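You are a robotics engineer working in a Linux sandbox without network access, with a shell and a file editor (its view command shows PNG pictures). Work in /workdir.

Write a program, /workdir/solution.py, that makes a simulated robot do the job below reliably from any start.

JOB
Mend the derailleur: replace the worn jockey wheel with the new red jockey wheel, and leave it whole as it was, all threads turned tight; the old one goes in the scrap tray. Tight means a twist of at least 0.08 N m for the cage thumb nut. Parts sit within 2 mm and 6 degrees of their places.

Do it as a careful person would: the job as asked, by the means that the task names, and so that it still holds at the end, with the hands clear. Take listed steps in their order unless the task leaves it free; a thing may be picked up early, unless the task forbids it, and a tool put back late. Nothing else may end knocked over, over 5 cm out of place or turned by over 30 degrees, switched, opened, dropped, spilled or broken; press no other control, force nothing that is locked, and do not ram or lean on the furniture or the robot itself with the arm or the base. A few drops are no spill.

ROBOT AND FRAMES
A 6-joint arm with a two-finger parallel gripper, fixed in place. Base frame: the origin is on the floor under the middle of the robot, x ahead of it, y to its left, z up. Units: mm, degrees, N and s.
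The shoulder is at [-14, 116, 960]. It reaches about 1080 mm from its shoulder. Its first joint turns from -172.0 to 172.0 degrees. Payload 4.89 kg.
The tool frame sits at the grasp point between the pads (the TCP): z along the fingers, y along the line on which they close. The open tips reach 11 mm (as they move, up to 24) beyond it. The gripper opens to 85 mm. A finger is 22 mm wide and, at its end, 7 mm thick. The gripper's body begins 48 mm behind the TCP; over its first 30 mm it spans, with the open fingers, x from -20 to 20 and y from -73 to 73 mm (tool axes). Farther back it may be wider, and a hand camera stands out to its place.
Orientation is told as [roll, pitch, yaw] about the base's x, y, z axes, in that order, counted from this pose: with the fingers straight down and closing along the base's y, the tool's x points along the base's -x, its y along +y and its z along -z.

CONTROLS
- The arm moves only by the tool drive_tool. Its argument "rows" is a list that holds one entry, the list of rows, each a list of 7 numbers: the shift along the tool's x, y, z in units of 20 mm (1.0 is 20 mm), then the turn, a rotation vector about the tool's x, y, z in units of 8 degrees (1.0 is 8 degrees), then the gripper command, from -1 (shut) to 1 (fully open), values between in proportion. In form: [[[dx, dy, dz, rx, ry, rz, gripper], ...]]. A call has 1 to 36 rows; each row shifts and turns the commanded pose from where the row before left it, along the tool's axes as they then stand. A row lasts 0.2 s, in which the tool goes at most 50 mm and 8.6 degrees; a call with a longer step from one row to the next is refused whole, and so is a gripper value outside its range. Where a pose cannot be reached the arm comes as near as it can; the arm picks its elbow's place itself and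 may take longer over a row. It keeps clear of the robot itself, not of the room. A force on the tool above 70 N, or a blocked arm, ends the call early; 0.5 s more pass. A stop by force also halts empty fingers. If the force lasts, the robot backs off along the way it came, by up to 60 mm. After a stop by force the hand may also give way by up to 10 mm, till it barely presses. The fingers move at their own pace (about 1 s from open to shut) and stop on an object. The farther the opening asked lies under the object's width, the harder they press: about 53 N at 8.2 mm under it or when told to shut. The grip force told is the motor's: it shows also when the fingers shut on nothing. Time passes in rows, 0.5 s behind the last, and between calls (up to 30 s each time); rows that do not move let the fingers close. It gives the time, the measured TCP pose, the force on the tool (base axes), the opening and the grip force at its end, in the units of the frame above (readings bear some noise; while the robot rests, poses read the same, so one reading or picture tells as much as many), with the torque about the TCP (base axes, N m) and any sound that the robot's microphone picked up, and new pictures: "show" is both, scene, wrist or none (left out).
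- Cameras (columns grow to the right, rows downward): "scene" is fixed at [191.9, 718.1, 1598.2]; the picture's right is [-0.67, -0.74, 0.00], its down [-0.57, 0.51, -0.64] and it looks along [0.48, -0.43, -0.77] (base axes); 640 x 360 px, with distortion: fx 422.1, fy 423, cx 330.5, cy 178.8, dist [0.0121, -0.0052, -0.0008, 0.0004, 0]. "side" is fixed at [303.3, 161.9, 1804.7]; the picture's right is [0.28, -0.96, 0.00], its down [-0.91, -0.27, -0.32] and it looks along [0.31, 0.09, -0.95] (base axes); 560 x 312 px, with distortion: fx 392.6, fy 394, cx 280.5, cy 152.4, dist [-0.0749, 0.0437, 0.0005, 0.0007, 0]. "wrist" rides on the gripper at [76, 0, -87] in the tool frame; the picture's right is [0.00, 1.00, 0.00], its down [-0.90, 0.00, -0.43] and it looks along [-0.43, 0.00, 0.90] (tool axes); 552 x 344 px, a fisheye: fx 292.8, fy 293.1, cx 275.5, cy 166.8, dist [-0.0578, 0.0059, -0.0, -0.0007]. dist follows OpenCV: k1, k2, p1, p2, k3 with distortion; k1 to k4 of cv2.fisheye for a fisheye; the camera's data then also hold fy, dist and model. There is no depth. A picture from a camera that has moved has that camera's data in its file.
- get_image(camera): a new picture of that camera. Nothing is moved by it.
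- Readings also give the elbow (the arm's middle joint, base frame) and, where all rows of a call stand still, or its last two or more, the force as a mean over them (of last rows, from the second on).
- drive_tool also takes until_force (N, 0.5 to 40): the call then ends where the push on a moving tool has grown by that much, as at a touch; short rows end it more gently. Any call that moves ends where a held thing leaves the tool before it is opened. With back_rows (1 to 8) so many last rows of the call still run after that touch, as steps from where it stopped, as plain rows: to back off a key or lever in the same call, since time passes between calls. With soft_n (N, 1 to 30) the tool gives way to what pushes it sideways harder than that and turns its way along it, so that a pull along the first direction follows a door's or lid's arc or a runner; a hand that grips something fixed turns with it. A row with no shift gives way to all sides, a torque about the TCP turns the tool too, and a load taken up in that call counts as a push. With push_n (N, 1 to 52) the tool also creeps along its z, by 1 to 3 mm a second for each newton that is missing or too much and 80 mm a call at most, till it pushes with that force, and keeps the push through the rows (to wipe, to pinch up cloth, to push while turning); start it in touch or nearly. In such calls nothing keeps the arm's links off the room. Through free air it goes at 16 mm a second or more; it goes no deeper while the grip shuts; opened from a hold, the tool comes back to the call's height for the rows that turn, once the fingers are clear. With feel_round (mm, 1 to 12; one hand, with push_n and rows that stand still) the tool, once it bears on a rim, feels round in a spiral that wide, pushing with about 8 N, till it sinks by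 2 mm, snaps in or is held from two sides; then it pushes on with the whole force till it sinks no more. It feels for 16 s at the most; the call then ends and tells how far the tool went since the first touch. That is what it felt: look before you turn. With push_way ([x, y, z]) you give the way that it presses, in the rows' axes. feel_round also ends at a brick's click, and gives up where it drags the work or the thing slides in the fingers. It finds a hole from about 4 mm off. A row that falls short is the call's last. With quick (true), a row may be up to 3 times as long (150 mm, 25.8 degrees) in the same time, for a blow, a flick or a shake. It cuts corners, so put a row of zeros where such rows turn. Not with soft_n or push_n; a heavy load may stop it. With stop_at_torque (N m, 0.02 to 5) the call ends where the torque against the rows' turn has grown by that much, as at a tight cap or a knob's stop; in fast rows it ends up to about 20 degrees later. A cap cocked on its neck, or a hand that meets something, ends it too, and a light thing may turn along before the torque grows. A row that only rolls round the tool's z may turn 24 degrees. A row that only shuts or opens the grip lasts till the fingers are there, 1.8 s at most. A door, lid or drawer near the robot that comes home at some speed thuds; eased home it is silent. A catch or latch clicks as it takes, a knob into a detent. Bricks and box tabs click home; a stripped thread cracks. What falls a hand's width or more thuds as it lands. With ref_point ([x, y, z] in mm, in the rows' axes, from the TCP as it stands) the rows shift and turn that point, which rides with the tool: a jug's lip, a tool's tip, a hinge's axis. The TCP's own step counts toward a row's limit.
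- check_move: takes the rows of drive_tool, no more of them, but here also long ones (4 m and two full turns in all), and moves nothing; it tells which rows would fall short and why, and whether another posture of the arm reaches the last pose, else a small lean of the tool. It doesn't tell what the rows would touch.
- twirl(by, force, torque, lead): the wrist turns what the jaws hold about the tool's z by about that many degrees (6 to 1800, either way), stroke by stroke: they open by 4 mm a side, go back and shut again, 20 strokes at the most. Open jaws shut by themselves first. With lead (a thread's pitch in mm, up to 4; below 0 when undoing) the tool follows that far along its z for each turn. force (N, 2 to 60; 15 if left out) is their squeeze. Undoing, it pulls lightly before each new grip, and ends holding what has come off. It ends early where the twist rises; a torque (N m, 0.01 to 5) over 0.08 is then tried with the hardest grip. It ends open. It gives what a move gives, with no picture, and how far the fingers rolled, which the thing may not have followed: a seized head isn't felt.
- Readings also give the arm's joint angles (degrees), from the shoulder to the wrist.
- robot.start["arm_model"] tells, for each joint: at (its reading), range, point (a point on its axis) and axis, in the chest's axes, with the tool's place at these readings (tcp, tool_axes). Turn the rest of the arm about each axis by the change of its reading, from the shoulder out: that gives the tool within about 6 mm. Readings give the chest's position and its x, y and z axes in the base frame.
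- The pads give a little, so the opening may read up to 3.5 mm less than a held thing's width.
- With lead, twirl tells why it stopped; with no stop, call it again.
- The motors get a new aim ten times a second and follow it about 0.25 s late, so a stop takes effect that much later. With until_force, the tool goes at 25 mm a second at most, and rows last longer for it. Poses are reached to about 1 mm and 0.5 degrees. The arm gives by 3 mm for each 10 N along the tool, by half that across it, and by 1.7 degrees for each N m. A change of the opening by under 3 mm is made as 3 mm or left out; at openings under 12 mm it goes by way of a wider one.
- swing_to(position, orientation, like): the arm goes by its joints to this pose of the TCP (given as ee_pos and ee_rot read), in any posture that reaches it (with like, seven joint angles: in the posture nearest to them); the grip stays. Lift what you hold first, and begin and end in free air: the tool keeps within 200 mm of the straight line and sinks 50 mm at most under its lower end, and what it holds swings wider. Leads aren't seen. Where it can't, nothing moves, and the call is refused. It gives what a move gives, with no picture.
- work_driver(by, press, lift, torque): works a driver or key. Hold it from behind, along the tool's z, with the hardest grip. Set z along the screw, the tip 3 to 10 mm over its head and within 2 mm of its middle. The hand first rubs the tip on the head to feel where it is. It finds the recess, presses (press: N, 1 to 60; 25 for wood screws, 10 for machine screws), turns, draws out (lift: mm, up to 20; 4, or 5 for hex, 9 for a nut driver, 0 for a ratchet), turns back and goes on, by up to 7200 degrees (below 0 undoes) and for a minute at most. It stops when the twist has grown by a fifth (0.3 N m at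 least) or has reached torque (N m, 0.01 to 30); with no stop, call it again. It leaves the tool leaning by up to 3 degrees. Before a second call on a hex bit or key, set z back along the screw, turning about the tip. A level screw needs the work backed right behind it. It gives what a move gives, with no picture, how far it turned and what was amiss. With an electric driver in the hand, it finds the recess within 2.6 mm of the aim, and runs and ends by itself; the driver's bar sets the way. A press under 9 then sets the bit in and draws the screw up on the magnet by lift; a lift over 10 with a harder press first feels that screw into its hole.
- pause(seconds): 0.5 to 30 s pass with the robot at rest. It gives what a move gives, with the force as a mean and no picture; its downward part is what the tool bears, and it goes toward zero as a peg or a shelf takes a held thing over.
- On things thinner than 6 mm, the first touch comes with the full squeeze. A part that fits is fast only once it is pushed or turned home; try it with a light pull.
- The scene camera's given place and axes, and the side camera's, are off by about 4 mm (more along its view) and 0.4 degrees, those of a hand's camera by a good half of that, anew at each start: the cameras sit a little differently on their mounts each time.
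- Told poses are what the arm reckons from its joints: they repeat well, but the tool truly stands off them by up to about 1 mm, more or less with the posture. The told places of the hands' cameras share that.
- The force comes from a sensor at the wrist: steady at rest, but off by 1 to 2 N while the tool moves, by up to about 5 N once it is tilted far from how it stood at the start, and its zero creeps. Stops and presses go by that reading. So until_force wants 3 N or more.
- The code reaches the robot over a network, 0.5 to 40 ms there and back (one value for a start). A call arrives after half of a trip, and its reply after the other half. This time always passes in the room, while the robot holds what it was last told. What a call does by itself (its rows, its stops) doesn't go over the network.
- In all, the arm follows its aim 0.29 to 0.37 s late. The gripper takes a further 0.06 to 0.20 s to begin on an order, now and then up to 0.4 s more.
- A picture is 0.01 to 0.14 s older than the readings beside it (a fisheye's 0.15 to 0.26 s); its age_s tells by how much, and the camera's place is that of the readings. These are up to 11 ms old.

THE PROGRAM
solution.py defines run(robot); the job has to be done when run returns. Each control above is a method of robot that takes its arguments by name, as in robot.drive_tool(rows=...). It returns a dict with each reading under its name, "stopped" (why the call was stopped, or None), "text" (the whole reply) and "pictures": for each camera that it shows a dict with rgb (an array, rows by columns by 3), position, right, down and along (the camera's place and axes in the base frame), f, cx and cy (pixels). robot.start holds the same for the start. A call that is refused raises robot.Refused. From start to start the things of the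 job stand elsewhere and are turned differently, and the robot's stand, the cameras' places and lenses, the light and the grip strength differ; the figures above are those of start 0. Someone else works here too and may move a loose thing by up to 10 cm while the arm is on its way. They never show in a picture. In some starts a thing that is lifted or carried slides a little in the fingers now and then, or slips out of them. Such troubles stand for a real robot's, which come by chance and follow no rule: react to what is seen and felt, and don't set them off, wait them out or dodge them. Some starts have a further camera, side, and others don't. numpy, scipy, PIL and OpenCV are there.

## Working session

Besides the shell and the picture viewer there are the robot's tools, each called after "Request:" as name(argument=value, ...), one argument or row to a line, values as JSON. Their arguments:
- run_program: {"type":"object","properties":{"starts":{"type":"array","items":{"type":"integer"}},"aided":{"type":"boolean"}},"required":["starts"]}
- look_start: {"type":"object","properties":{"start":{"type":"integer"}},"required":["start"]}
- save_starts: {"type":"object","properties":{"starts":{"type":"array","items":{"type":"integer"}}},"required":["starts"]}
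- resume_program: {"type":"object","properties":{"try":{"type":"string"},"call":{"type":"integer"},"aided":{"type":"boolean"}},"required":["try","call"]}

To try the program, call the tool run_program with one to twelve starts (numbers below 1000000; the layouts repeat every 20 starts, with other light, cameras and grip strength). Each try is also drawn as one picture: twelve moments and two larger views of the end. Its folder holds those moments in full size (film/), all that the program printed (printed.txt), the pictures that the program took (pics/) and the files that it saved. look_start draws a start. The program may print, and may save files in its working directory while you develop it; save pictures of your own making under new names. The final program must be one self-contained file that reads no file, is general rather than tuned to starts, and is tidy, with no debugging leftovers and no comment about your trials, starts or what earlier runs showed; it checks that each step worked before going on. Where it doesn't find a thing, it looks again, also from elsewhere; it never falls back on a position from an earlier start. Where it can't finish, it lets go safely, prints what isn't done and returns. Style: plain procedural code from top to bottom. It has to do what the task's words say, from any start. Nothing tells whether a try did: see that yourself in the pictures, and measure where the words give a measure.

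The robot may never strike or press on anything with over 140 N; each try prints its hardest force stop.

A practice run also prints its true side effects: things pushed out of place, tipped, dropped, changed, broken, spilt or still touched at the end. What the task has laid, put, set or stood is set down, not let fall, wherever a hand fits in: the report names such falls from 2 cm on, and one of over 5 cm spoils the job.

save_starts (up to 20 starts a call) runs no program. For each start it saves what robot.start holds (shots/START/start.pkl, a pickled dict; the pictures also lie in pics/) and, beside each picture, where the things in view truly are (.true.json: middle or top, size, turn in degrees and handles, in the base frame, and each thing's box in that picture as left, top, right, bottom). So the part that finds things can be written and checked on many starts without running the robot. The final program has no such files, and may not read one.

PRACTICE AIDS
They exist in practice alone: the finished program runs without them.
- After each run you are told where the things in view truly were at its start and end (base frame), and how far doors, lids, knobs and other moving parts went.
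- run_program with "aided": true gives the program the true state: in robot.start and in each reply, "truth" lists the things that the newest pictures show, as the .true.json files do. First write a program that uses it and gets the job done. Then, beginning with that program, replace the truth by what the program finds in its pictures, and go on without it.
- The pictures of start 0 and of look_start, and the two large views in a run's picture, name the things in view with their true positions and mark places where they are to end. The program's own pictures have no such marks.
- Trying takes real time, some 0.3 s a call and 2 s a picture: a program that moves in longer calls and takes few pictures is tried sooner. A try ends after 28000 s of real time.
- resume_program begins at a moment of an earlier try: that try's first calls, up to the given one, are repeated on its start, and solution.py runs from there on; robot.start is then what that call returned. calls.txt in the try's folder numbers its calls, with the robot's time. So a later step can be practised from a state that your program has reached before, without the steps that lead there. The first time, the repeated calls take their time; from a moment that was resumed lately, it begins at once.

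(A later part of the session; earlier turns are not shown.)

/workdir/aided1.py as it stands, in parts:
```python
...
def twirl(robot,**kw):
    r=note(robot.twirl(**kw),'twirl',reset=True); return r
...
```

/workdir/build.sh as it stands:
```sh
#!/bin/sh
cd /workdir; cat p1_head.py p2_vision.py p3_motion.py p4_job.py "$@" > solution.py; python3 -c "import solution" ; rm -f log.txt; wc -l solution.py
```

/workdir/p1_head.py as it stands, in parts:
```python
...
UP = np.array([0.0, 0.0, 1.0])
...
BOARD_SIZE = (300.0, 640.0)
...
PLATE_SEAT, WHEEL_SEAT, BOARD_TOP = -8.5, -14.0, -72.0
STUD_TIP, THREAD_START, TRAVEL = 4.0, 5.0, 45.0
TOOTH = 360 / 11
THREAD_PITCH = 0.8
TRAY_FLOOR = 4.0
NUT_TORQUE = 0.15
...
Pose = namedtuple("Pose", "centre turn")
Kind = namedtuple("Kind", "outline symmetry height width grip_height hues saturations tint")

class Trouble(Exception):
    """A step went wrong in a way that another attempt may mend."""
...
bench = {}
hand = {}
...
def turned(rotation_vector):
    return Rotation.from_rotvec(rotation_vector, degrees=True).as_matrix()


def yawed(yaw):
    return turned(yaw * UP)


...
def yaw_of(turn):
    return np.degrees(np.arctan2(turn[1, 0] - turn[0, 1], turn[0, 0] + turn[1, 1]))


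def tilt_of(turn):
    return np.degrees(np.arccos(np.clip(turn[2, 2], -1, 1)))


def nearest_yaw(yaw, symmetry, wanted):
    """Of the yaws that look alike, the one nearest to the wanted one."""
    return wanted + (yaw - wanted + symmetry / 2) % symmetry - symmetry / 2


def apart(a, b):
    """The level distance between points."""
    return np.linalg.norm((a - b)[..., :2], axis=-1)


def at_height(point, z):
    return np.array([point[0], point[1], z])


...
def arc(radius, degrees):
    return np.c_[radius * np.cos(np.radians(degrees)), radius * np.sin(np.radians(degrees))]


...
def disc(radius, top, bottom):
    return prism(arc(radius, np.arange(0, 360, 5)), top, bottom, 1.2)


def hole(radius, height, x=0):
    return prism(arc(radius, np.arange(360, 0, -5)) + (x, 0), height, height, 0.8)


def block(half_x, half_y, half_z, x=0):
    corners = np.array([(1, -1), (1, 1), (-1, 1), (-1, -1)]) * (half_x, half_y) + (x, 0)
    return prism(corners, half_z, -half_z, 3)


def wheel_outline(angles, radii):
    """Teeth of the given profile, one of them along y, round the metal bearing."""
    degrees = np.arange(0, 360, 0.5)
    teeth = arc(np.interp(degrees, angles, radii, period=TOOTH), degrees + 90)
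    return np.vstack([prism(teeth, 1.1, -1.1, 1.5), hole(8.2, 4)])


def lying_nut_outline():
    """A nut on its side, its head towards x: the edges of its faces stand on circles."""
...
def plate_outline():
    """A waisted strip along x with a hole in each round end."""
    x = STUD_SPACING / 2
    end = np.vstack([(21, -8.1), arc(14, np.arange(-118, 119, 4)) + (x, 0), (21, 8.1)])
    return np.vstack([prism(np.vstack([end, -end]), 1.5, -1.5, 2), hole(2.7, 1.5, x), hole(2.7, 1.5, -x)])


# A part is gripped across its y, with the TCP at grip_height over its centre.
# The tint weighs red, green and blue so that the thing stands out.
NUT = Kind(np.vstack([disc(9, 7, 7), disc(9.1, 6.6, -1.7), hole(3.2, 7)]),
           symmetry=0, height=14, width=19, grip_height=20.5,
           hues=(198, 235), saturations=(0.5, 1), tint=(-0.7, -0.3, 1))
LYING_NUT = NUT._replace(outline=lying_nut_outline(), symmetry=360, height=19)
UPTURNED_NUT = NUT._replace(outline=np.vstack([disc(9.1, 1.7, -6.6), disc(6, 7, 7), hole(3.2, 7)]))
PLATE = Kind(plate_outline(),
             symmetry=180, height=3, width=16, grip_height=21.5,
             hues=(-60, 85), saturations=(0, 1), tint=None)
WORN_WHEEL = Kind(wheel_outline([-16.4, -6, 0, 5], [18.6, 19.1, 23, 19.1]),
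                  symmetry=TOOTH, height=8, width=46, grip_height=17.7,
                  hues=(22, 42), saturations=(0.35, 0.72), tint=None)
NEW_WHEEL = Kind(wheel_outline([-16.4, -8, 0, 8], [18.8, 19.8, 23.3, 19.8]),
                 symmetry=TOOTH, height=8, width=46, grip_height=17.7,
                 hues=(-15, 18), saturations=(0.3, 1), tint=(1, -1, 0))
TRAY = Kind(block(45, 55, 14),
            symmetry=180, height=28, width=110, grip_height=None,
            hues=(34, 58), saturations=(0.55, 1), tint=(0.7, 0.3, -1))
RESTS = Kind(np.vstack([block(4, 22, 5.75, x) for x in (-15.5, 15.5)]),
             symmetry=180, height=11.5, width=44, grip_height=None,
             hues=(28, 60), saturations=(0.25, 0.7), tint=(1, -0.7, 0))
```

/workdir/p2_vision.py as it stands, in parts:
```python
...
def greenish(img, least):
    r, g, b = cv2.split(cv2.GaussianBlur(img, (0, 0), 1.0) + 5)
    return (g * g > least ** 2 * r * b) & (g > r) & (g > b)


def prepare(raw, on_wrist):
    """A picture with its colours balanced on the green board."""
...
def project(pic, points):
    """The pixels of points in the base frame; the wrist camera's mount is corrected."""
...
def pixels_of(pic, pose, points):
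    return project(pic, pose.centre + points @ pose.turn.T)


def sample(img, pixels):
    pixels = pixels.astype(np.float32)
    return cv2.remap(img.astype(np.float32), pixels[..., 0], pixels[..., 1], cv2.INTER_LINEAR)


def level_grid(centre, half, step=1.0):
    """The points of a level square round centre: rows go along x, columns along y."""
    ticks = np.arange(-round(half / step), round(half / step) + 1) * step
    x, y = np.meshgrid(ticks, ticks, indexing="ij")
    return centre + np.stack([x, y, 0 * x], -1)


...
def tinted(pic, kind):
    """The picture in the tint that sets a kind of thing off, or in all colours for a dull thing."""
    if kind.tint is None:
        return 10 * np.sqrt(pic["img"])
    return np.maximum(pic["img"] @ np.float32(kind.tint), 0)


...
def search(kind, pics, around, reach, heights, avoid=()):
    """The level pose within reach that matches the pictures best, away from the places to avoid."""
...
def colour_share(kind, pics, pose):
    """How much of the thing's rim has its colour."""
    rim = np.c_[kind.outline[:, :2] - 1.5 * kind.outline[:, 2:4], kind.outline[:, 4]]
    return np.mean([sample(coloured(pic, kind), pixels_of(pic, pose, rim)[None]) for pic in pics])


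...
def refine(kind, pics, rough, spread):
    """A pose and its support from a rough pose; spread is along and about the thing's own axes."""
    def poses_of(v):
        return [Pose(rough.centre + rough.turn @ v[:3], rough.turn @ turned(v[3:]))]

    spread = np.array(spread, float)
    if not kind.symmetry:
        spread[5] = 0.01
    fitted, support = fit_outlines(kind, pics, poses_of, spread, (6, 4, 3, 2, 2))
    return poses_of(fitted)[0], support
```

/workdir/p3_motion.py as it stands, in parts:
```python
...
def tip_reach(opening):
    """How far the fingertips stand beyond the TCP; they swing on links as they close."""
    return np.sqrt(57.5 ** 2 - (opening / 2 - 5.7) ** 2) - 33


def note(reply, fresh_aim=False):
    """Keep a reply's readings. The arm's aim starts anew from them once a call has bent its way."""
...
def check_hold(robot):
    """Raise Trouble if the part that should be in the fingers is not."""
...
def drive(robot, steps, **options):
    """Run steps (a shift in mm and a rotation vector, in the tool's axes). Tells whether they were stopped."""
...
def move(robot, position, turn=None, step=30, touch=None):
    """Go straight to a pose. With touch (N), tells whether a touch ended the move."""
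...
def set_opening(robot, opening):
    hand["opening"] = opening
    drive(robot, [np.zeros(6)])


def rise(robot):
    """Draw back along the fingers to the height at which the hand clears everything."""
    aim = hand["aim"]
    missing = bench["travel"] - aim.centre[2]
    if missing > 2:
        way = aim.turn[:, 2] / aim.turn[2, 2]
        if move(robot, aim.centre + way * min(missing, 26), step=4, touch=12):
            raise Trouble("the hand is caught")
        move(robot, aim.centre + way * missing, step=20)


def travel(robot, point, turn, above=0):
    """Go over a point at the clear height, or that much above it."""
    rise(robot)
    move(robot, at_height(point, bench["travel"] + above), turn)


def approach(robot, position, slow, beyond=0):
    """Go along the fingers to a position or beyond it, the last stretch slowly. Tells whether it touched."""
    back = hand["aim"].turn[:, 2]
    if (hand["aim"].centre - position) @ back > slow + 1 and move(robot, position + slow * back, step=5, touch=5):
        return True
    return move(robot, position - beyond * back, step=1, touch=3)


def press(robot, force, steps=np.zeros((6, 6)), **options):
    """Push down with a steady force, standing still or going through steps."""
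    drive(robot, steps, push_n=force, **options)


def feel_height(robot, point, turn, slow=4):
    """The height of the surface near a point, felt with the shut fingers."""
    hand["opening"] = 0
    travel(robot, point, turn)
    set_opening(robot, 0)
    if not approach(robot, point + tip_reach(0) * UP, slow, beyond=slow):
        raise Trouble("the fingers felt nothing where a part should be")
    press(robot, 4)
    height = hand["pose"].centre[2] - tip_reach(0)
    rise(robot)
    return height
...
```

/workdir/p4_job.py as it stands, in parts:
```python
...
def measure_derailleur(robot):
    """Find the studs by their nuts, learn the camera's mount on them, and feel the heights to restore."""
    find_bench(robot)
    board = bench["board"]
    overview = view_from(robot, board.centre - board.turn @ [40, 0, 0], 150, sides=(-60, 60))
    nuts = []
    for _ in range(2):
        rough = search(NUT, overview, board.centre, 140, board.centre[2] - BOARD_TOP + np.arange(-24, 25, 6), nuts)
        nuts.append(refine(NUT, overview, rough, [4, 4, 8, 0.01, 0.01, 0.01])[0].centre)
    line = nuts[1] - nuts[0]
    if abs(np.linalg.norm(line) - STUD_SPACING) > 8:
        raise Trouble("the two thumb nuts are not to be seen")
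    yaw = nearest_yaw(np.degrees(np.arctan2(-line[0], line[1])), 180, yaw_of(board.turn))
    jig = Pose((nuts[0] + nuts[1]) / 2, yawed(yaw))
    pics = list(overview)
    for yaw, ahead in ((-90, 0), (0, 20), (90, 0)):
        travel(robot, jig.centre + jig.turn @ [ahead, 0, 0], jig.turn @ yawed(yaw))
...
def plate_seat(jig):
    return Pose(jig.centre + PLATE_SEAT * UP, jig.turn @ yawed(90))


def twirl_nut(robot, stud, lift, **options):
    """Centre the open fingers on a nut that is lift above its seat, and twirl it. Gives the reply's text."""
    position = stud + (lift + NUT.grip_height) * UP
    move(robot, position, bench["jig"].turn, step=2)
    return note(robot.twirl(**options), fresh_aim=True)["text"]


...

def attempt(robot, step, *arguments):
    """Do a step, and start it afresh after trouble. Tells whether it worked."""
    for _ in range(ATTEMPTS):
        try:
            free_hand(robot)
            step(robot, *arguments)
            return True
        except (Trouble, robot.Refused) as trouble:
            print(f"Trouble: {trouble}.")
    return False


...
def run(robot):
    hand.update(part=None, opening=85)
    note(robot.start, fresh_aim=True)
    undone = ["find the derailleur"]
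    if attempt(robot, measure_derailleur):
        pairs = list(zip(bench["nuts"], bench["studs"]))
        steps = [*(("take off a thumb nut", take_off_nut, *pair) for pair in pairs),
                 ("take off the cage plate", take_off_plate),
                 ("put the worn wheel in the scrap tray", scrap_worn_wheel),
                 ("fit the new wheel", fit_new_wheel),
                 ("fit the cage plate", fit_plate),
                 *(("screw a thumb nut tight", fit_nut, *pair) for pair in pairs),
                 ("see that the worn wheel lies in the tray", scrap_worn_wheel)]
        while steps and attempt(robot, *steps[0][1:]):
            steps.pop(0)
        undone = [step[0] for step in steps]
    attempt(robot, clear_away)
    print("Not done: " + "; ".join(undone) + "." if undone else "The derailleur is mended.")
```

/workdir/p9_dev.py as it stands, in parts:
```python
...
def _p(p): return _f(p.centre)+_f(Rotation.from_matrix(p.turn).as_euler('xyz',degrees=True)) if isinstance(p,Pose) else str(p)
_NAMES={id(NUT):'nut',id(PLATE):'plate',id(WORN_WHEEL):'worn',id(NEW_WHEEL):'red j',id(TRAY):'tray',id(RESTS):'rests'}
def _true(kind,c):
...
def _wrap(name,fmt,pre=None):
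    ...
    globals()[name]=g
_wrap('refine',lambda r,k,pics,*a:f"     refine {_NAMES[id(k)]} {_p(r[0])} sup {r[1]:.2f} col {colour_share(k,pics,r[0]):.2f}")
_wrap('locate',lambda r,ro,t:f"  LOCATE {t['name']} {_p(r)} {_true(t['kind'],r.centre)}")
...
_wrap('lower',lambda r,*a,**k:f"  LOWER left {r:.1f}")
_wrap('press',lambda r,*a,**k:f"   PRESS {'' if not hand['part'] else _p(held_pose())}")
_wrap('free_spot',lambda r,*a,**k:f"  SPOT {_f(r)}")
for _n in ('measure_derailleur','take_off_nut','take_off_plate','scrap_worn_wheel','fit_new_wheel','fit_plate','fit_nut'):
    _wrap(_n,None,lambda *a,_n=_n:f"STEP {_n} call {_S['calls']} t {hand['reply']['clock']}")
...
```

View /workdir/v/a.png

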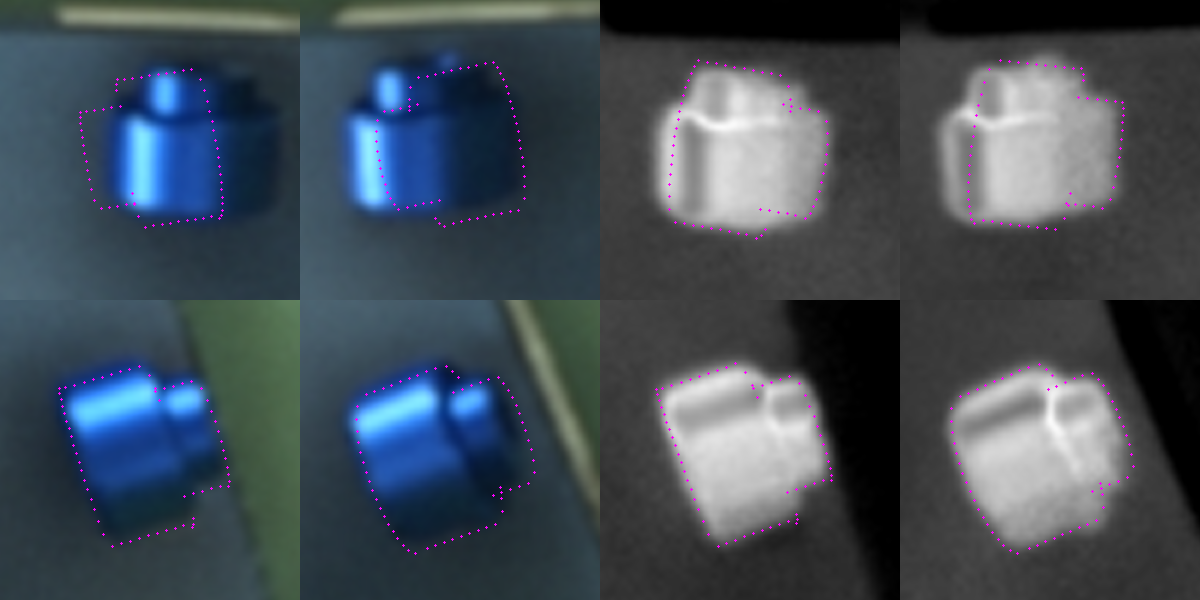

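```bash
cd /workdir && python3 - <<'E'
s=open('p1_head.py').read()
a=s.index('# A part is gripped')
s=s[:a]+'''# A part is gripped across its y, with the TCP at grip_height over its centre.
# The tint is a mix of red, green and blue in which the thing stands out.
NUT = Kind(np.vstack([disc(9, 7, 7), disc(9.1, 6.6, -1.7), hole(3.2, 7)]),
           symmetry=0, height=14, width=19, grip_height=20.5,
           hues=(195, 235), saturations=(0.5, 1), tint=lambda r, g, b: b - 0.7 * r - 0.3 * g)
UPTURNED_NUT = NUT._replace(outline=np.vstack([disc(9.1, 1.7, -6.6), disc(6, 7, 7), hole(3.2, 7)]))
LYING_NUT = NUT._replace(outline=lying_nut_outline(), symmetry=360, height=19,
                         tint=lambda r, g, b: 200 * (b - r) / (b + r + 15))
PLATE = Kind(plate_outline(),
             symmetry=180, height=3, width=16, grip_height=21.5,
             hues=(-60, 85), saturations=(0, 1), tint=None)
WORN_WHEEL = Kind(wheel_outline([-16.4, -6, 0, 5], [18.6, 19.1, 23, 19.1]),
                  symmetry=TOOTH, height=8, width=46, grip_height=17.7,
                  hues=(22, 42), saturations=(0.35, 0.72), tint=None)
NEW_WHEEL = Kind(wheel_outline([-16.4, -8, 0, 8], [18.8, 19.8, 23.3, 19.8]),
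                 symmetry=TOOTH, height=8, width=46, grip_height=17.7,
                 hues=(-15, 18), saturations=(0.3, 1), tint=lambda r, g, b: r - g)
TRAY = Kind(block(45, 55, 14),
            symmetry=180, height=28, width=110, grip_height=None,
            hues=(34, 58), saturations=(0.55, 1), tint=lambda r, g, b: 0.7 * r + 0.3 * g - b)
RESTS = Kind(np.vstack([block(4, 22, 5.75, x) for x in (-15.5, 15.5)]),
             symmetry=180, height=11.5, width=44, grip_height=None,
             hues=(28, 60), saturations=(0.25, 0.7), tint=lambda r, g, b: r - 0.7 * g)
'''
open('p1_head.py','w').write(s)
s=open('p2_vision.py').read()
s=s.replace('''np.maximum(pic["img"] @ np.float32(kind.tint), 0)''','''np.maximum(kind.tint(*cv2.split(pic["img"])), 0)''')
s=s.replace('''    return poses_of(fitted)[0], support
''','''    return Fit(poses_of(fitted)[0], support, kind)


def best_of(fits):
    return max(fits, key=lambda fit: fit.support)


def recognise(kind, pics, around, heights, avoid):
    """The best fit of a kind of thing round a point: level, unless it fits clearly better leaning."""
    rough = search(kind, pics, around, 70, heights, avoid)
    yaws = range(0, 360, 45) if kind is LYING_NUT else [0]
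    level = best_of(refine(kind, pics, Pose(rough.centre, rough.turn @ yawed(yaw)), [4, 4, 4, 0.01, 0.01, 10])
                    for yaw in yaws)
    if level.support > 0.8 or kind is LYING_NUT or kind.grip_height is None:
        return level
    leaning = best_of(refine(kind, pics, Pose(level.pose.centre, level.pose.turn @ turned(lean)), [4, 4, 4, 8, 8, 10])
                      for lean in ([0, 0, 0], [15, 0, 0], [-15, 0, 0], [0, 15, 0], [0, -15, 0]))
    return leaning if leaning.support > level.support + 0.12 else level
''')
s=s.replace('"""A pose and its support from a rough pose; spread is along and about the thing\'s own axes."""','"""The fit that lies near a rough pose; spread is along and about the thing\'s own axes."""')
open('p2_vision.py','w').write(s)
s=open('p1_head.py').read()
s=s.replace('''Kind = namedtuple(''','''Fit = namedtuple("Fit", "pose support kind")
Kind = namedtuple(''')
open('p1_head.py','w').write(s)

s=open('p3_motion.py').read()
s=s[:s.index('def rise(robot)')]+'''def rise(robot):
    """Go straight up to the height at which the hand clears everything."""
    start = hand["aim"].centre
    missing = bench["travel"] - start[2]
    if missing > 2:
        if move(robot, start + min(missing, 26) * UP, step=4, touch=12):
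            raise Trouble("the hand is caught")
        move(robot, start + missing * UP, step=20)


def travel(robot, point, turn, opening=None, above=0):
    """Go over a point at the clear height, or that much above it."""
    rise(robot)
    if opening is not None:
        hand["opening"] = opening
    move(robot, at_height(point, bench["travel"] + above), turn)


def descend(robot, position, slow, beyond=0):
    """Go down to a position or beyond it, the last stretch slowly and along the fingers. Tells of a touch."""
    back = hand["aim"].turn[:, 2]
    if (hand["aim"].centre - position)[2] > slow + 1 and move(robot, position + slow * back, step=5, touch=5):
        return True
    return move(robot, position - beyond * back, step=1, touch=3)


def reach_for(robot, position, turn, opening, slow, beyond=0):
    """Bring the empty hand down to a pose from above. Tells of a touch."""
    travel(robot, position + slow * turn[:, 2], turn, opening)
    set_opening(robot, opening)
    return descend(robot, position, slow, beyond)


def feel_height(robot, point, turn, slow=4):
    """The height of the surface near a point, felt with the shut fingers."""
    if not reach_for(robot, point + tip_reach(0) * UP, turn, 0, slow, beyond=slow):
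        raise Trouble("the fingers felt nothing where a part should be")
    drive(robot, np.zeros((6, 6)), push_n=4)
    height = hand["pose"].centre[2] - tip_reach(0)
    rise(robot)
    return height


# ---------------------------------------------------------------- finding things

def snap(robot, name="wrist"):
    return prepare(robot.get_image(camera=name)["pictures"][name], name == "wrist")


def view_from(robot, point, above, yaw=0, sides=(-35, 35)):
    """Wrist pictures of a point from beside each other; the hand does not go behind the board."""
    board = bench["board"]
    turn = board.turn @ yawed(yaw)
    pics = []
    for side in sides:
        local = (point + turn @ [30, side, 0] - board.centre) @ board.turn
        local[0] = min(local[0], BOARD_SIZE[0] / 2 - 20)
        travel(robot, board.centre + board.turn @ local, turn, None if hand["part"] else 85, above)
        pics.append(snap(robot))
    return pics


def resting_heights(kind, step):
    """Heights of a thing's centre, from the table beside the board up to the top of the derailleur."""
    highest = 4 if kind.grip_height is None else 80
    return bench["board"].centre[2] + kind.height / 2 + np.arange(-12, highest, step)


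def look_closely(robot, kinds, guess, yaw, avoid):
    """The fit of a thing near a guess, in one of its postures, and the pictures that show it; or None."""
    for _ in range(3):
        pics = view_from(robot, guess, 0, yaw)
        fits = []
        for kind in kinds:
            if not fits or best_of(fits).support < 0.75:
                fits.append(recognise(kind, pics, guess, resting_heights(kind, 6), avoid))
        fit = best_of(fits)
        if fit.support < 0.45 or colour_share(fit.kind, pics, fit.pose) < 0.4:
            return None
        if apart(fit.pose.centre, guess) < 25:
            return (fit, pics) if fit.support > 0.6 else None
        guess = fit.pose.centre
    return None


def locate(robot, thing):
    """Find a thing where it was last seen, else from farther off and from other sides."""
    board, last = bench["board"], thing["pose"]
    kinds, avoid = [thing["kind"]], []
    if any(nut is thing for nut in bench["nuts"]):
        kinds = [NUT, LYING_NUT, UPTURNED_NUT]
        avoid = [nut["pose"].centre for nut in bench["nuts"] if nut is not thing]
    lookouts = [(last.centre, 90, 0, 160), (board.centre - board.turn @ [40, 0, 0], 190, 0, 400),
                (last.centre, 90, 70, 160), (last.centre, 90, -70, 160),
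                *((board.centre + board.turn @ [0, y, 0], 130, 0, 240) for y in (-220, 220))]
    found = look_closely(robot, kinds, last.centre, 0, avoid)
    for point, above, yaw, reach in lookouts:
        if found is None:
            pics = view_from(robot, point, above, yaw)
            guess = search(kinds[0], pics, point, reach, resting_heights(kinds[0], 12), avoid)
            found = look_closely(robot, kinds, guess.centre, yaw, avoid)
    if found is None:
        raise Trouble(f"the {thing['name']} is not to be seen")
    (pose, _, kind), pics = found
    if kind.symmetry:
        yaw = yaw_of(pose.turn)
        pose = Pose(pose.centre, pose.turn @ yawed(nearest_yaw(yaw, kind.symmetry, yaw_of(last.turn)) - yaw))
    thing.update(kind=kind, pose=pose, pics=pics)
    return pose


def free_spot(robot, near, radius):
    """The point of the board nearest to near that has bare board all round it."""
    pic, = view_from(robot, near, 70, sides=[0])
    grid = level_grid(at_height(near, bench["board"].centre[2]), 250, 2)
    bare = sample(greenish(pic["img"], 1.2), project(pic, grid)) > 0.5
    room = 2 * cv2.distanceTransform(bare.astype(np.uint8), cv2.DIST_L2, 5)
    cost = apart(grid, near) + 50 * np.maximum(radius - room, 0)
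    return grid[np.unravel_index(np.argmin(cost), cost.shape)]


# ---------------------------------------------------------------- holding parts

def held_pose():
    """Where the held part is, from where it sits in the hand."""
    pose, held = hand["pose"], hand["held"]
    return Pose(pose.centre + pose.turn @ held.centre, pose.turn @ held.turn)


def keep_in_hand(part, pose):
    own = hand["pose"]
    hand.update(part=part, held=Pose((pose.centre - own.centre) @ own.turn, own.turn.T @ pose.turn))


def grip(robot, part, pose):
    """Shut the fingers on a part at a pose; they centre it between them."""
    set_opening(robot, part["kind"].width - 7)
    keep_in_hand(part, pose)
    hand["held"].centre[1] = 0
    check_hold(robot)


def let_go(robot):
    part = hand["part"]
    part.update(pose=held_pose(), blocked=[])
    hand["part"] = None
    set_opening(robot, part["kind"].width + 10)


def clutter(part, turn):
    """How unlike the ground round a part the places look where the fingers would go."""
    kind, pose = part["kind"], part["pose"]
    foot = Pose(pose.centre - kind.height / 2 * UP, turn)
    fingers = np.array([(x, side * (kind.width / 2 + y), 0) for x in range(-12, 13, 4)
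                        for y in (5, 9, 13, 17, 25, 35) for side in (-1, 1)], float)
    ring = np.c_[arc(kind.width / 2 + 6, np.arange(0, 360, 10)), np.zeros(36)]
    unlike = []
    for pic in part["pics"]:
        ground = np.median(sample(pic["img"], pixels_of(pic, foot, ring)[None])[0], axis=0)
        unlike.append(np.abs(sample(pic["img"], pixels_of(pic, foot, fingers)[None]) - ground))
    return np.mean(unlike)


def grip_turn(part):
    """The hand's turn for a part: square to its sides or teeth, with room for the fingers."""
    pose, symmetry = part["pose"], part["kind"].symmetry
    period = {0: 15, TOOTH: TOOTH / 2}.get(symmetry, 180)
    on_stud = min(apart(pose.centre, stud) for stud in bench["studs"]) < 5
    wanted = yaw_of(bench["jig"].turn) + (20 if period == 180 else 0)
    own, count = yaw_of(pose.turn), int(90 / period)
    yaws = nearest_yaw(own, period, wanted) + period * np.arange(-count, count + 1)
    turns = [pose.turn @ yawed(yaw - own) for yaw in yaws]
    costs = [0.1 * abs(yaw - wanted) + (0 if on_stud else clutter(part, turn))
             + 30 * sum(abs(nearest_yaw(yaw, 180, blocked) - blocked) < 25 for blocked in part["blocked"])
             for yaw, turn in zip(yaws, turns)]
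    return turns[np.argmin(costs)]


def pick(robot, part):
    """Grip a part where it has just been located, and lift it to the clear height."""
    kind, pose = part["kind"], part["pose"]
    turn = grip_turn(part)
    back = turn[:, 2]
    position = pose.centre + kind.grip_height * back
    if reach_for(robot, position, turn, kind.width + 12, slow=kind.height / 2 + 8):
        if (hand["pose"].centre - position) @ back > 2.5:
            part["blocked"].append(yaw_of(turn))
            raise Trouble(f"something is in the fingers' way to the {part['name']}")
        move(robot, hand["aim"].centre + back * (tip_reach(kind.width) - tip_reach(hand["opening"])), step=1)
    grip(robot, part, pose)
    rise(robot)


def see_held(robot):
    """Measure where the part sits in the fingers, since it may have slid."""
    part, expected = hand["part"], held_pose()
    kind, pics, axes = part["kind"], [snap(robot)], hand["pose"].turn
    fit = refine(kind, pics, expected, [3, 3, 0.1, 0.1, 0.1, 5])
    slid = refine(kind, pics, fit.pose, [3, 3, 3, 3, 8, 8])
    if slid.support < 0.75:
        starts = [Pose(expected.centre + x * axes[:, 0], turned(pitch * axes[:, 1]) @ expected.turn)
                  for x in (-8, -4, 0, 4, 8) for pitch in (-20, -10, 0, 10, 20)]
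        slid = best_of(refine(kind, pics, start, [3, 3, 3, 3, 8, 8]) for start in starts)
    if slid.support > fit.support + 0.06 or abs(slid.pose.centre[2] - fit.pose.centre[2]) > 3:
        fit = slid
    keep_in_hand(part, fit.pose)
    if fit.support < 0.55 or tilt_of(hand["held"].turn) > 6:
        raise Trouble(f"the {part['name']} sits askew in the fingers")


def lower(robot, centre, turn, slow, beyond):
    """Carry the held part over a centre and lower it till it touches. Gives its height over that centre."""
    position = centre - turn @ hand["held"].centre
    travel(robot, position, turn)
    if not descend(robot, position, slow, beyond):
        raise Trouble(f"nothing is there to bear the {hand['part']['name']}")
    return held_pose().centre[2] - centre[2]


def set_down(robot, surface, turn):
    """Set the held part down on a point of a surface, with the hand at that turn."""
    part = hand["part"]
    if lower(robot, surface + part["kind"].height / 2 * UP, turn, slow=8, beyond=8) > 7:
        raise Trouble(f"something lies where the {part['name']} was to go")
    let_go(robot)
    rise(robot)


def thread_on(robot, target, slack):
    """Lower the held part over the studs to within slack of its target, feeling for the holes; let it go."""
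    def hand_turn():
        yaw = yaw_of(target.turn) - yaw_of(hand["held"].turn)
        return yawed(yaw if part["kind"] is PLATE else nearest_yaw(yaw, TOOTH, yaw_of(bench["jig"].turn)))

    def height_left():
        return held_pose().centre[2] - target.centre[2]

    part = hand["part"]
    on_tips = bench["jig"].centre[2] + STUD_TIP + part["kind"].height / 2 - target.centre[2]
    travel(robot, target.centre - hand_turn() @ hand["held"].centre, hand_turn())
    see_held(robot)
    if on_tips - 3 < lower(robot, target.centre, hand_turn(), slow=on_tips + 4, beyond=5) < on_tips + 4:
        drive(robot, np.zeros((3, 6)), push_n=5, feel_round=3)
    if not -4 < height_left() < on_tips - 3 or apart(held_pose().centre, target.centre) > 4:
        raise Trouble(f"the {part['name']} does not go onto the stud")
    for radius in (0.8, 1.3):
        if height_left() > slack:
            circle = np.vstack([(0, 0), arc(radius, np.arange(0, 361, 30)), (0, 0)])
            drive(robot, np.c_[np.diff(circle, axis=0), np.zeros((len(circle) - 1, 4))], push_n=4)
    let_go(robot)


def tip_nut(robot, nut):
    """Grip a fallen nut with the hand pitched one way and set it down with the hand pitched the other way.

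    That takes an upturned nut onto its side, and a lying one onto its collar.
    """
    pose = nut["pose"]
    if nut["kind"] is LYING_NUT:
        heading, pitches, point = pose.turn, (48, -35), pose.centre + 2.5 * pose.turn[:, 0]
    else:
        heading, pitches, point = bench["board"].turn @ yawed(90), (-25, 50), pose.centre
    before, after = (heading @ turned([0, pitch, 0]) for pitch in pitches)
    arm = tip_reach(NUT.width) - 2
    position = point + arm * before[:, 2]
    if reach_for(robot, position, before, NUT.width + 12, slow=12) and hand["pose"].centre[2] > position[2] + 3:
        raise Trouble("something is in the fingers' way to the thumb nut")
    grip(robot, nut, pose)
    position = point + arm * after[:, 2]
    travel(robot, position, after)
    if not (move(robot, position + 12 * UP, step=5, touch=5) or move(robot, position - 6 * UP, step=1, touch=3)):
        raise Trouble("nothing is there to bear the thumb nut")
    let_go(robot)
    nut["pose"] = pose
    rise(robot)
'''
open('p3_motion.py','w').write(s)

s=open('p4_job.py').read()
s=s.replace("[4, 4, 8, 0.01, 0.01, 0.01])[0].centre","[4, 4, 8, 0.01, 0.01, 0.01]).pose.centre")
a=s.index('def twirl_nut'); b=s.index('def attempt')
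s=s[:a]+'''def parking_spot(robot, near, radius):
    """A bare spot of the board on the robot's side of the jig."""
    return free_spot(robot, near - bench["jig"].turn @ [115, 0, 0], radius)


def twirl_nut(robot, stud, lift, **options):
    """Centre the open fingers on a nut that is lift above its seat, and twirl it. Gives the reply's text."""
    move(robot, stud + (lift + NUT.grip_height) * UP, bench["jig"].turn, step=2)
    reply = note(robot.twirl(**options), fresh_aim=True)
    hand["opening"] = NUT.width + 10
    if reply["finger_gap"] < NUT.width - 4:
        raise Trouble("the thumb nut is not on its stud")
    return reply["text"]


def undo_nut(robot, nut, stud):
    """Twirl a nut off its stud and lift it."""
    lift = np.clip(nut["pose"].centre[2] - stud[2], 0, THREAD_START)
    if reach_for(robot, stud + (lift + NUT.grip_height) * UP, bench["jig"].turn, NUT.width + 10, slow=12):
        raise Trouble("something is in the fingers' way to the thumb nut")
    for force in (30, 30, 30, 40, 60, 60, 60):
        if "come off" in twirl_nut(robot, stud, lift, by=-1800, force=force, lead=-THREAD_PITCH):
            grip(robot, nut, Pose(hand["pose"].centre - NUT.grip_height * UP, hand["pose"].turn))
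            rise(robot)
            return
        lift = min(lift + 2.2 * THREAD_PITCH, THREAD_START)
    raise Trouble("a thumb nut does not come off")


def park_nut(robot, nut, stud):
    """Take a nut off its stud, or from wherever it has got to, and stand it on the board."""
    spot = parking_spot(robot, stud, 38)
    pose = locate(robot, nut)
    on = [other for other in bench["studs"] if np.linalg.norm(pose.centre - other - 3 * UP) < 5]
    if on:
        undo_nut(robot, nut, on[0])
    else:
        pick(robot, nut)
    set_down(robot, spot, bench["board"].turn @ yawed(90 if nut["kind"] is LYING_NUT else 0))


def take_off_plate(robot):
    plate, rests = bench["plate"], locate(robot, bench["rests"])
    locate(robot, plate)
    pick(robot, plate)
    yaw = nearest_yaw(yaw_of(rests.turn), 180, yaw_of(hand["pose"].turn))
    set_down(robot, rests.centre + RESTS.height / 2 * UP, yawed(yaw))


def in_tray(pose):
    tray = bench["tray"]["pose"]
    return np.all(np.abs((pose.centre - tray.centre) @ tray.turn) < [28, 38, 10])


def scrap_worn_wheel(robot):
    worn, tray = bench["worn"], bench["tray"]
    locate(robot, tray)
    if not in_tray(locate(robot, worn)):
        bench.setdefault("wheel turn", worn["pose"].turn)
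        pick(robot, worn)
        pose = locate(robot, tray)
        yaw = nearest_yaw(yaw_of(pose.turn), 180, yaw_of(bench["board"].turn))
        set_down(robot, at_height(pose.centre, bench["board"].centre[2] + TRAY_FLOOR), yawed(yaw))
        if not in_tray(locate(robot, worn)):
            raise Trouble("the worn wheel is not in the tray")


def fit_new_wheel(robot):
    wheel = bench["new"]
    seat = Pose(bench["studs"][0] + WHEEL_SEAT * UP, bench["wheel turn"])
    locate(robot, wheel)
    pick(robot, wheel)
    thread_on(robot, seat, slack=1.5)
    if np.linalg.norm(locate(robot, wheel).centre - seat.centre) > 2.5:
        raise Trouble("the new wheel is not on its seat")


def fit_plate(robot):
    plate, seat = bench["plate"], plate_seat(bench["jig"])
    locate(robot, plate)
    pick(robot, plate)
    thread_on(robot, seat, slack=0.5)
    top = seat.centre + PLATE.height / 2 * UP
    for end in (-18, 18):
        if abs(feel_height(robot, top + seat.turn @ [end, 0, 0], seat.turn) - top[2]) > 1.0:
            raise Trouble("the cage plate is not on its seat")


def fit_nut(robot, nut, stud):
    jig = bench["jig"]
    if apart(locate(robot, nut).centre, stud) < 4 or nut["kind"] is not NUT:
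        park_nut(robot, nut, jig.centre)
        locate(robot, nut)
    for _ in range(3):
        if nut["kind"] is not NUT:
            tip_nut(robot, nut)
            locate(robot, nut)
    if nut["kind"] is not NUT:
        raise Trouble("a thumb nut does not stand up")
    pick(robot, nut)
    thread_on(robot, Pose(stud + THREAD_START * UP, jig.turn), slack=3)
    lift = THREAD_START
    for _ in range(6):
        if "rose to the torque" in twirl_nut(robot, stud, lift, by=1800, force=20, lead=THREAD_PITCH, torque=NUT_TORQUE):
            break
        lift = max(lift - 2.2 * THREAD_PITCH, 0)
    else:
        raise Trouble("a thumb nut does not come tight")
    top = stud + NUT.height / 2 * UP
    if abs(feel_height(robot, top, jig.turn) - top[2]) > 1.0:
        raise Trouble("a thumb nut is tight short of its seat")
    nut["pose"] = Pose(stud, jig.turn)


def free_hand(robot):
    """Set a held part down on the bare board, and draw the hand back."""
    if hand["part"]:
        size = np.ptp(hand["part"]["kind"].outline[:, 0])
        spot = parking_spot(robot, bench["jig"].centre, min(size / 2 + 25, 42))
        turn = bench["board"].turn @ yawed(90 if hand["part"]["kind"] is PLATE else 0)
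        lower(robot, spot, turn, slow=25, beyond=10)
        let_go(robot)
    if "travel" in bench:
        rise(robot)


'''+s[b:]
s=s.replace('"take off a thumb nut", take_off_nut','"take off a thumb nut", park_nut')
open('p4_job.py','w').write(s)
s=open('p9_dev.py').read()
s=s.replace("id(NUT):'nut',","id(NUT):'nut',id(LYING_NUT):'thumb',id(UPTURNED_NUT):'cage t',")
s=s.replace("'take_off_nut',","'park_nut','tip_nut',")
s=s.replace("""_wrap('press',lambda r,*a,**k:f"   PRESS {'' if not hand['part'] else _p(held_pose())}")\n""","""_wrap('let_go',None,lambda *a:f"   LETGO {_p(held_pose())}")\n""")
s=s.replace("""_wrap('refine',lambda r,k,pics,*a:f"     refine {_NAMES[id(k)]} {_p(r[0])} sup {r[1]:.2f} col {colour_share(k,pics,r[0]):.2f}")""","""_wrap('refine',lambda r,k,pics,*a:f"      refine {_NAMES[id(k)]} {_p(r[0])} sup {r[1]:.2f}")
_wrap('recognise',lambda r,k,pics,*a:f"    recog {_NAMES[id(k)]} {_p(r[0])} sup {r[1]:.2f} col {colour_share(k,pics,r[0]):.2f}")""")
open('p9_dev.py','w').write(s)
E
./build.sh p9_dev.py
cat > show.sh <<'E'
#!/bin/sh
# short view of a log
grep -v "^      " $1/log.txt | grep -v "recog\|SPOT\|LETGO" | sed 's/(-\?0.0 -\?0.0 /(/; s/TRUE //; s/LOCATE/LOC/' | cut -c1-150
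E
chmod +x show.sh
```

```text
998 solution.py
```

Request:
run_program(
  starts=[7,8],
  aided=true,
)

```text
start 7: the program ran to its end; ended at 1098 s after 252 calls; force stops 0; side effects: none; picture: runs/011_start7/film.png
truly, at the start (base frame, mm): black jockey wheel middle [630.0, 387.0, 810.0], turned -90.0 degrees; red jockey wheel middle [625.0, 550.0, 768.0], turned -90.0 degrees; cage plate middle [630.0, 350.0, 815.0], turned -90.0 degrees; cage thumb nut middle [630.0, 387.0, 824.0], turned -90.0 degrees; cage thumb nut middle [630.0, 313.0, 824.0], turned -90.0 degrees; worn jockey wheel middle [630.0, 313.0, 810.0], turned -90.0 degrees; scrap top [635.0, 125.0, 756.0], turned -90.0 degrees; derailleur in its jig middle [630.0, 350.0, 790.0], turned -90.0 degrees; derailleur board middle [615.0, 350.0, 754.0], turned -90.0 degrees; scrap tray middle [635.0, 125.0, 766.0], turned -90.0 degrees
truly, at the end (base frame, mm): black jockey wheel middle [630.0, 387.0, 810.0], turned -90.0 degrees; red jockey wheel middle [629.0, 313.0, 810.0], turned -90.0 degrees; cage plate middle [630.0, 350.0, 815.0], turned -90.0 degrees; cage thumb nut middle [630.0, 387.0, 824.0], turned -113.0 degrees; cage thumb nut middle [630.0, 313.0, 824.0], turned -114.0 degrees; worn jockey wheel middle [636.0, 124.0, 760.0], turned -90.0 degrees; scrap top [635.0, 125.0, 756.0], turned -90.0 degrees; scrap tray middle [635.0, 125.0, 766.0], turned -90.0 degrees; derailleur in its jig middle [630.0, 350.0, 790.0], turned -90.0 degrees; derailleur board middle [615.0, 350.0, 754.0], turned -90.0 degrees; derailleur leaflet middle [957.0, 127.0, 873.0], turned -86.0 degrees
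The derailleur is mended.

start 8: the program ran to its end; ended at 1085 s after 251 calls; force stops 0; side effects: none; picture: runs/011_start8/film.png
truly, at the start (base frame, mm): black jockey wheel middle [630.0, 387.0, 810.0], turned -90.0 degrees; red jockey wheel middle [625.0, 550.0, 768.0], turned -90.0 degrees; cage plate middle [630.0, 350.0, 815.0], turned -90.0 degrees; cage thumb nut middle [630.0, 387.0, 824.0], turned -90.0 degrees; cage thumb nut middle [630.0, 313.0, 824.0], turned -90.0 degrees; worn jockey wheel middle [630.0, 313.0, 810.0], turned -90.0 degrees; scrap top [635.0, 125.0, 756.0], turned -90.0 degrees; derailleur in its jig middle [630.0, 350.0, 790.0], turned -90.0 degrees; derailleur board middle [615.0, 350.0, 754.0], turned -90.0 degrees; scrap tray middle [635.0, 125.0, 766.0], turned -90.0 degrees
truly, at the end (base frame, mm): black jockey wheel middle [629.0, 386.0, 810.0], turned -90.0 degrees; red jockey wheel middle [629.0, 312.0, 810.0], turned -90.0 degrees; cage plate middle [629.0, 350.0, 815.0], turned -90.0 degrees; cage thumb nut middle [629.0, 387.0, 824.0], turned -114.0 degrees; cage thumb nut middle [629.0, 313.0, 824.0], turned -114.0 degrees; worn jockey wheel middle [635.0, 126.0, 760.0], turned -90.0 degrees; scrap top [635.0, 125.0, 756.0], turned -90.0 degrees; scrap tray middle [635.0, 125.0, 766.0], turned -90.0 degrees; derailleur in its jig middle [629.0, 350.0, 790.0], turned -90.0 degrees; derailleur board middle [615.0, 350.0, 754.0], turned -90.0 degrees; derailleur leaflet middle [911.0, 37.0, 873.0], turned -86.0 degrees
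The derailleur is mended.
```

```bash
cd /workdir
./show.sh runs/011_start8 | grep -v STEP; sed -n '/STEP fit_nut/,$p' runs/011_start8/log.txt | grep "#" | grep -v " pic " | cut -c7-200 | sed -n 8,30p | sed 's/stopped in row.*commanded.*/TOUCH/'
```

```text
  STUDS (630.2 350.2 827.0)(-0.0) mount (-0.99 1.04 2.03 -0.24 -0.10 -0.07) (630 350 815) y-90.0 t0
  FEEL 830.98 diff -3.03
  STUDS (630.2 350.2 824.0)(-0.0) mount (-0.97 -0.27 4.76 -0.24 -0.10 -0.06) (630 350 815) y-90.0 t0
  LOC thumb nut (629.9 313.0 824.6)(-0.0) (630 313 824) y-90.0 t0
  LOWER left 0.8
  LOC thumb nut (629.7 387.3 824.5)(-0.0) (630 387 824) y-90.0 t0
  LOWER left 1.2
  LOC plate's rests (534.7 550.3 759.9)(89.7) 
  LOC cage plate (630.4 350.4 815.6)(89.9) (630 350 815) y-90.0 t0
  LOWER left -1.9
  LOC scrap tray (635.3 125.4 765.3)(0.0) (635 125 766) y-90.0 t0
  LOC worn wheel (630.3 313.5 810.2)(-179.7) (630 313 810) y-90.0 t0
  LOC scrap tray (635.4 125.4 765.6)(0.0) (635 125 766) y-90.0 t0
  LOWER left 0.3
  LOC worn wheel (635.0 126.6 760.5)(-179.9) (635 126 760) y-90.0 t0
  LOC new wheel (625.2 550.5 768.2)(16.4) (625 550 768) y-90.0 t0
  HELD new wheel (-0.9 0.4 -19.3)(-0.2 0.3 16.7) world (630.5 313.4 850.5)(-0.1 0.0 16.5) (630 313 850) y-90.0 t0
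  LOWER left 0.3
  LOC new wheel (630.2 313.5 810.2)(16.3) (630 312 810) y-90.0 t0
  LOC cage plate (535.8 550.9 765.5)(89.9) (536 551 765) y-90.0 t0
  HELD cage plate (-0.2 -0.0 -23.2)(-0.1 0.2 -0.1) world (630.1 350.3 846.9)(0.1 0.3 89.9) (630 350 847) y-90.0 t0
  LOWER left 0.5
  FEEL 816.58 diff -0.40
  FEEL 816.38 diff -0.60
  LOC thumb nut (516.8 313.0 758.6)(0.0) (516 313 759) y-112.0 t0
  HELD thumb nut (0.2 0.3 -20.4)(0.1 0.1 -0.1) world (631.3 313.6 849.0)(0.0) (630 313 850) y-112.0 t1
  LOWER left 4.9
  FEEL 830.78 diff -0.20
  LOC thumb nut (515.2 386.6 759.3)(-0.0) (515 387 759) y-112.0 t0
  HELD thumb nut (1.7 0.1 -23.5)(0.2 -1.2 -0.1) world (631.7 387.1 846.1)(0.3 -1.3 0.1) (630 387 848) y-112.0 t0
  LOWER left 3.6
  FEEL 830.78 diff -0.20
  LOC scrap tray (635.5 125.4 765.9)(-0.0) (635 125 766) y-90.0 t0
  LOC worn wheel (635.2 126.5 760.5)(179.8) (635 126 760) y-90.0 t0
END 1084.9
#186 drive {'until_force': 12} t 672.9 (517.2 313.9 805.2) (-0.1 -0.1 0.1) F (-0.7 -0.2 0.7) Tz 0.0 gap 17.5 23.8 
#187 drive  t 674.5 (516.7 313.7 868.9) (-0.1 -0.1 0.1) F (0.5 -0.1 0.6) Tz -0.01 gap 17.5 24.1 
#188 drive  t 676.2 (631.1 313.3 869.4) (-0.1 -0.1 0.1) F (-0.5 -0.5 0.5) Tz 0.01 gap 17.5 23.7 
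#190 drive  t 677.4 (630.6 312.7 869.4) (-0.1 -0.1 0.1) F (0.1 -0.3 0.7) Tz 0.01 gap 17.5 24.3 
#191 drive {'until_force': 5} t 678.5 (629.5 313.1 859.0) (-0.1 -0.1 0.1) F (0.4 -0.7 1.0) Tz 0.02 gap 17.5 23.8 
#192 drive {'until_force': 3} t 680.8 (630.0 313.3 854.2) (-0.1 -0.2 0.1) F (0.3 0.2 0.7) Tz 0.01 gap 17.5 24.3 stopped in row 9: the force on the tool changed by as much as was asked; the comma
#193 drive {'push_n': 5, 'feel_round': 3} t 698.9 (629.4 312.7 848.2) (0.2 -0.1 -0.7) F (0.6 -0.0 5.3) Tz 0.0 gap 17.5 23.9 the tool went since the first touch: [-0.9, -0.4, -0.6]
#194 drive  t 700.6 (629.3 312.8 848.2) (0.3 -0.1 -0.7) F (-0.4 -0.3 1.0) Tz 0.01 gap 28.8 0.1 
#195 drive  t 701.6 (630.0 310.3 847.3) (-0.2 0.2 -0.2) F (-0.6 0.6 -0.5) Tz 0.02 gap 28.8 0.0 
#196 twirl {'by': 1800, 'force': 20, 'lead': 0.8, 'torque': 0.15} t 766.6 (628.9 312.9 845.1) (-0.1 -0.3 -129.5) F (0.5 -0.3 1.2) Tz 0.0 gap 26.4 0.0 fingers rolled: 1030.0 | strokes: 7
#197 drive  t 770.9 (629.9 313.1 848.5) (-0.3 -0.2 0.1) F (0.3 -0.3 0.0) Tz 0.0 gap 29.5 0.1 
#198 twirl {'by': 1800, 'force': 20, 'lead': 0.8, 'torque': 0.15} t 836.1 (628.8 313.0 847.3) (0.1 -0.2 -129.6) F (0.1 -0.1 0.1) Tz 0.0 gap 27.6 0.0 fingers rolled: 1030.0 | strokes: 7
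#199 drive  t 840.4 (630.6 313.2 845.8) (0.3 -0.3 -0.2) F (0.1 0.0 0.2) Tz 0.0 gap 27.6 0.0 
#200 twirl {'by': 1800, 'force': 20, 'lead': 0.8, 'torque': 0.15} t 855.3 (628.9 313.3 845.5) (0.3 0.0 -95.1) F (-0.2 0.2 0.4) Tz 0.01 gap 28.1 0.1 fingers rolled: 80.0 | strokes: 3 | stopped: t
#201 drive {'until_force': 12} t 857.2 (628.5 313.1 868.9) (0.3 0.0 -95.1) F (0.1 -0.5 0.3) Tz -0.02 gap 28.1 0.0 
#202 drive  t 858.3 (628.5 313.1 868.7) (0.3 0.0 -95.1) F (0.1 -0.5 0.2) Tz -0.01 gap 28.1 0.1 
#203 drive  t 861.5 (629.8 313.5 868.9) (0.1 -0.1 -0.2) F (-0.4 -0.6 0.2) Tz -0.01 gap 0.0 32.8 
#204 drive  t 862.4 (629.8 313.5 868.9) (0.1 -0.1 -0.2) F (-0.1 -0.5 0.4) Tz 0.0 gap 0.0 32.9 
#205 drive {'until_force': 5} t 863.4 (630.5 313.1 859.5) (0.0 -0.1 -0.2) F (0.3 0.5 -0.1) Tz 0.01 gap 0.0 32.6 
#206 drive {'until_force': 3} t 865.4 (630.2 313.1 855.1) (0.0 -0.1 -0.2) F (0.3 0.3 0.6) Tz 0.01 gap 0.0 32.6 stopped in row 7: the force on the tool changed by as much as was asked; the comman
#207 drive {'push_n': 4} t 867.3 (630.2 313.1 855.0) (0.1 -0.1 -0.2) F (-0.4 -0.0 3.9) Tz 0.03 gap 0.0 31.2 
#208 drive {'until_force': 12} t 868.7 (630.4 313.1 867.0) (0.1 -0.1 -0.2) F (-0.4 -0.1 -0.7) Tz -0.01 gap 0.0 32.9 
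#209 drive  t 869.8 (630.3 313.1 866.8) (0.1 -0.1 -0.2) F (-0.3 -0.0 -0.5) Tz -0.01 gap 0.0 33.0 
```

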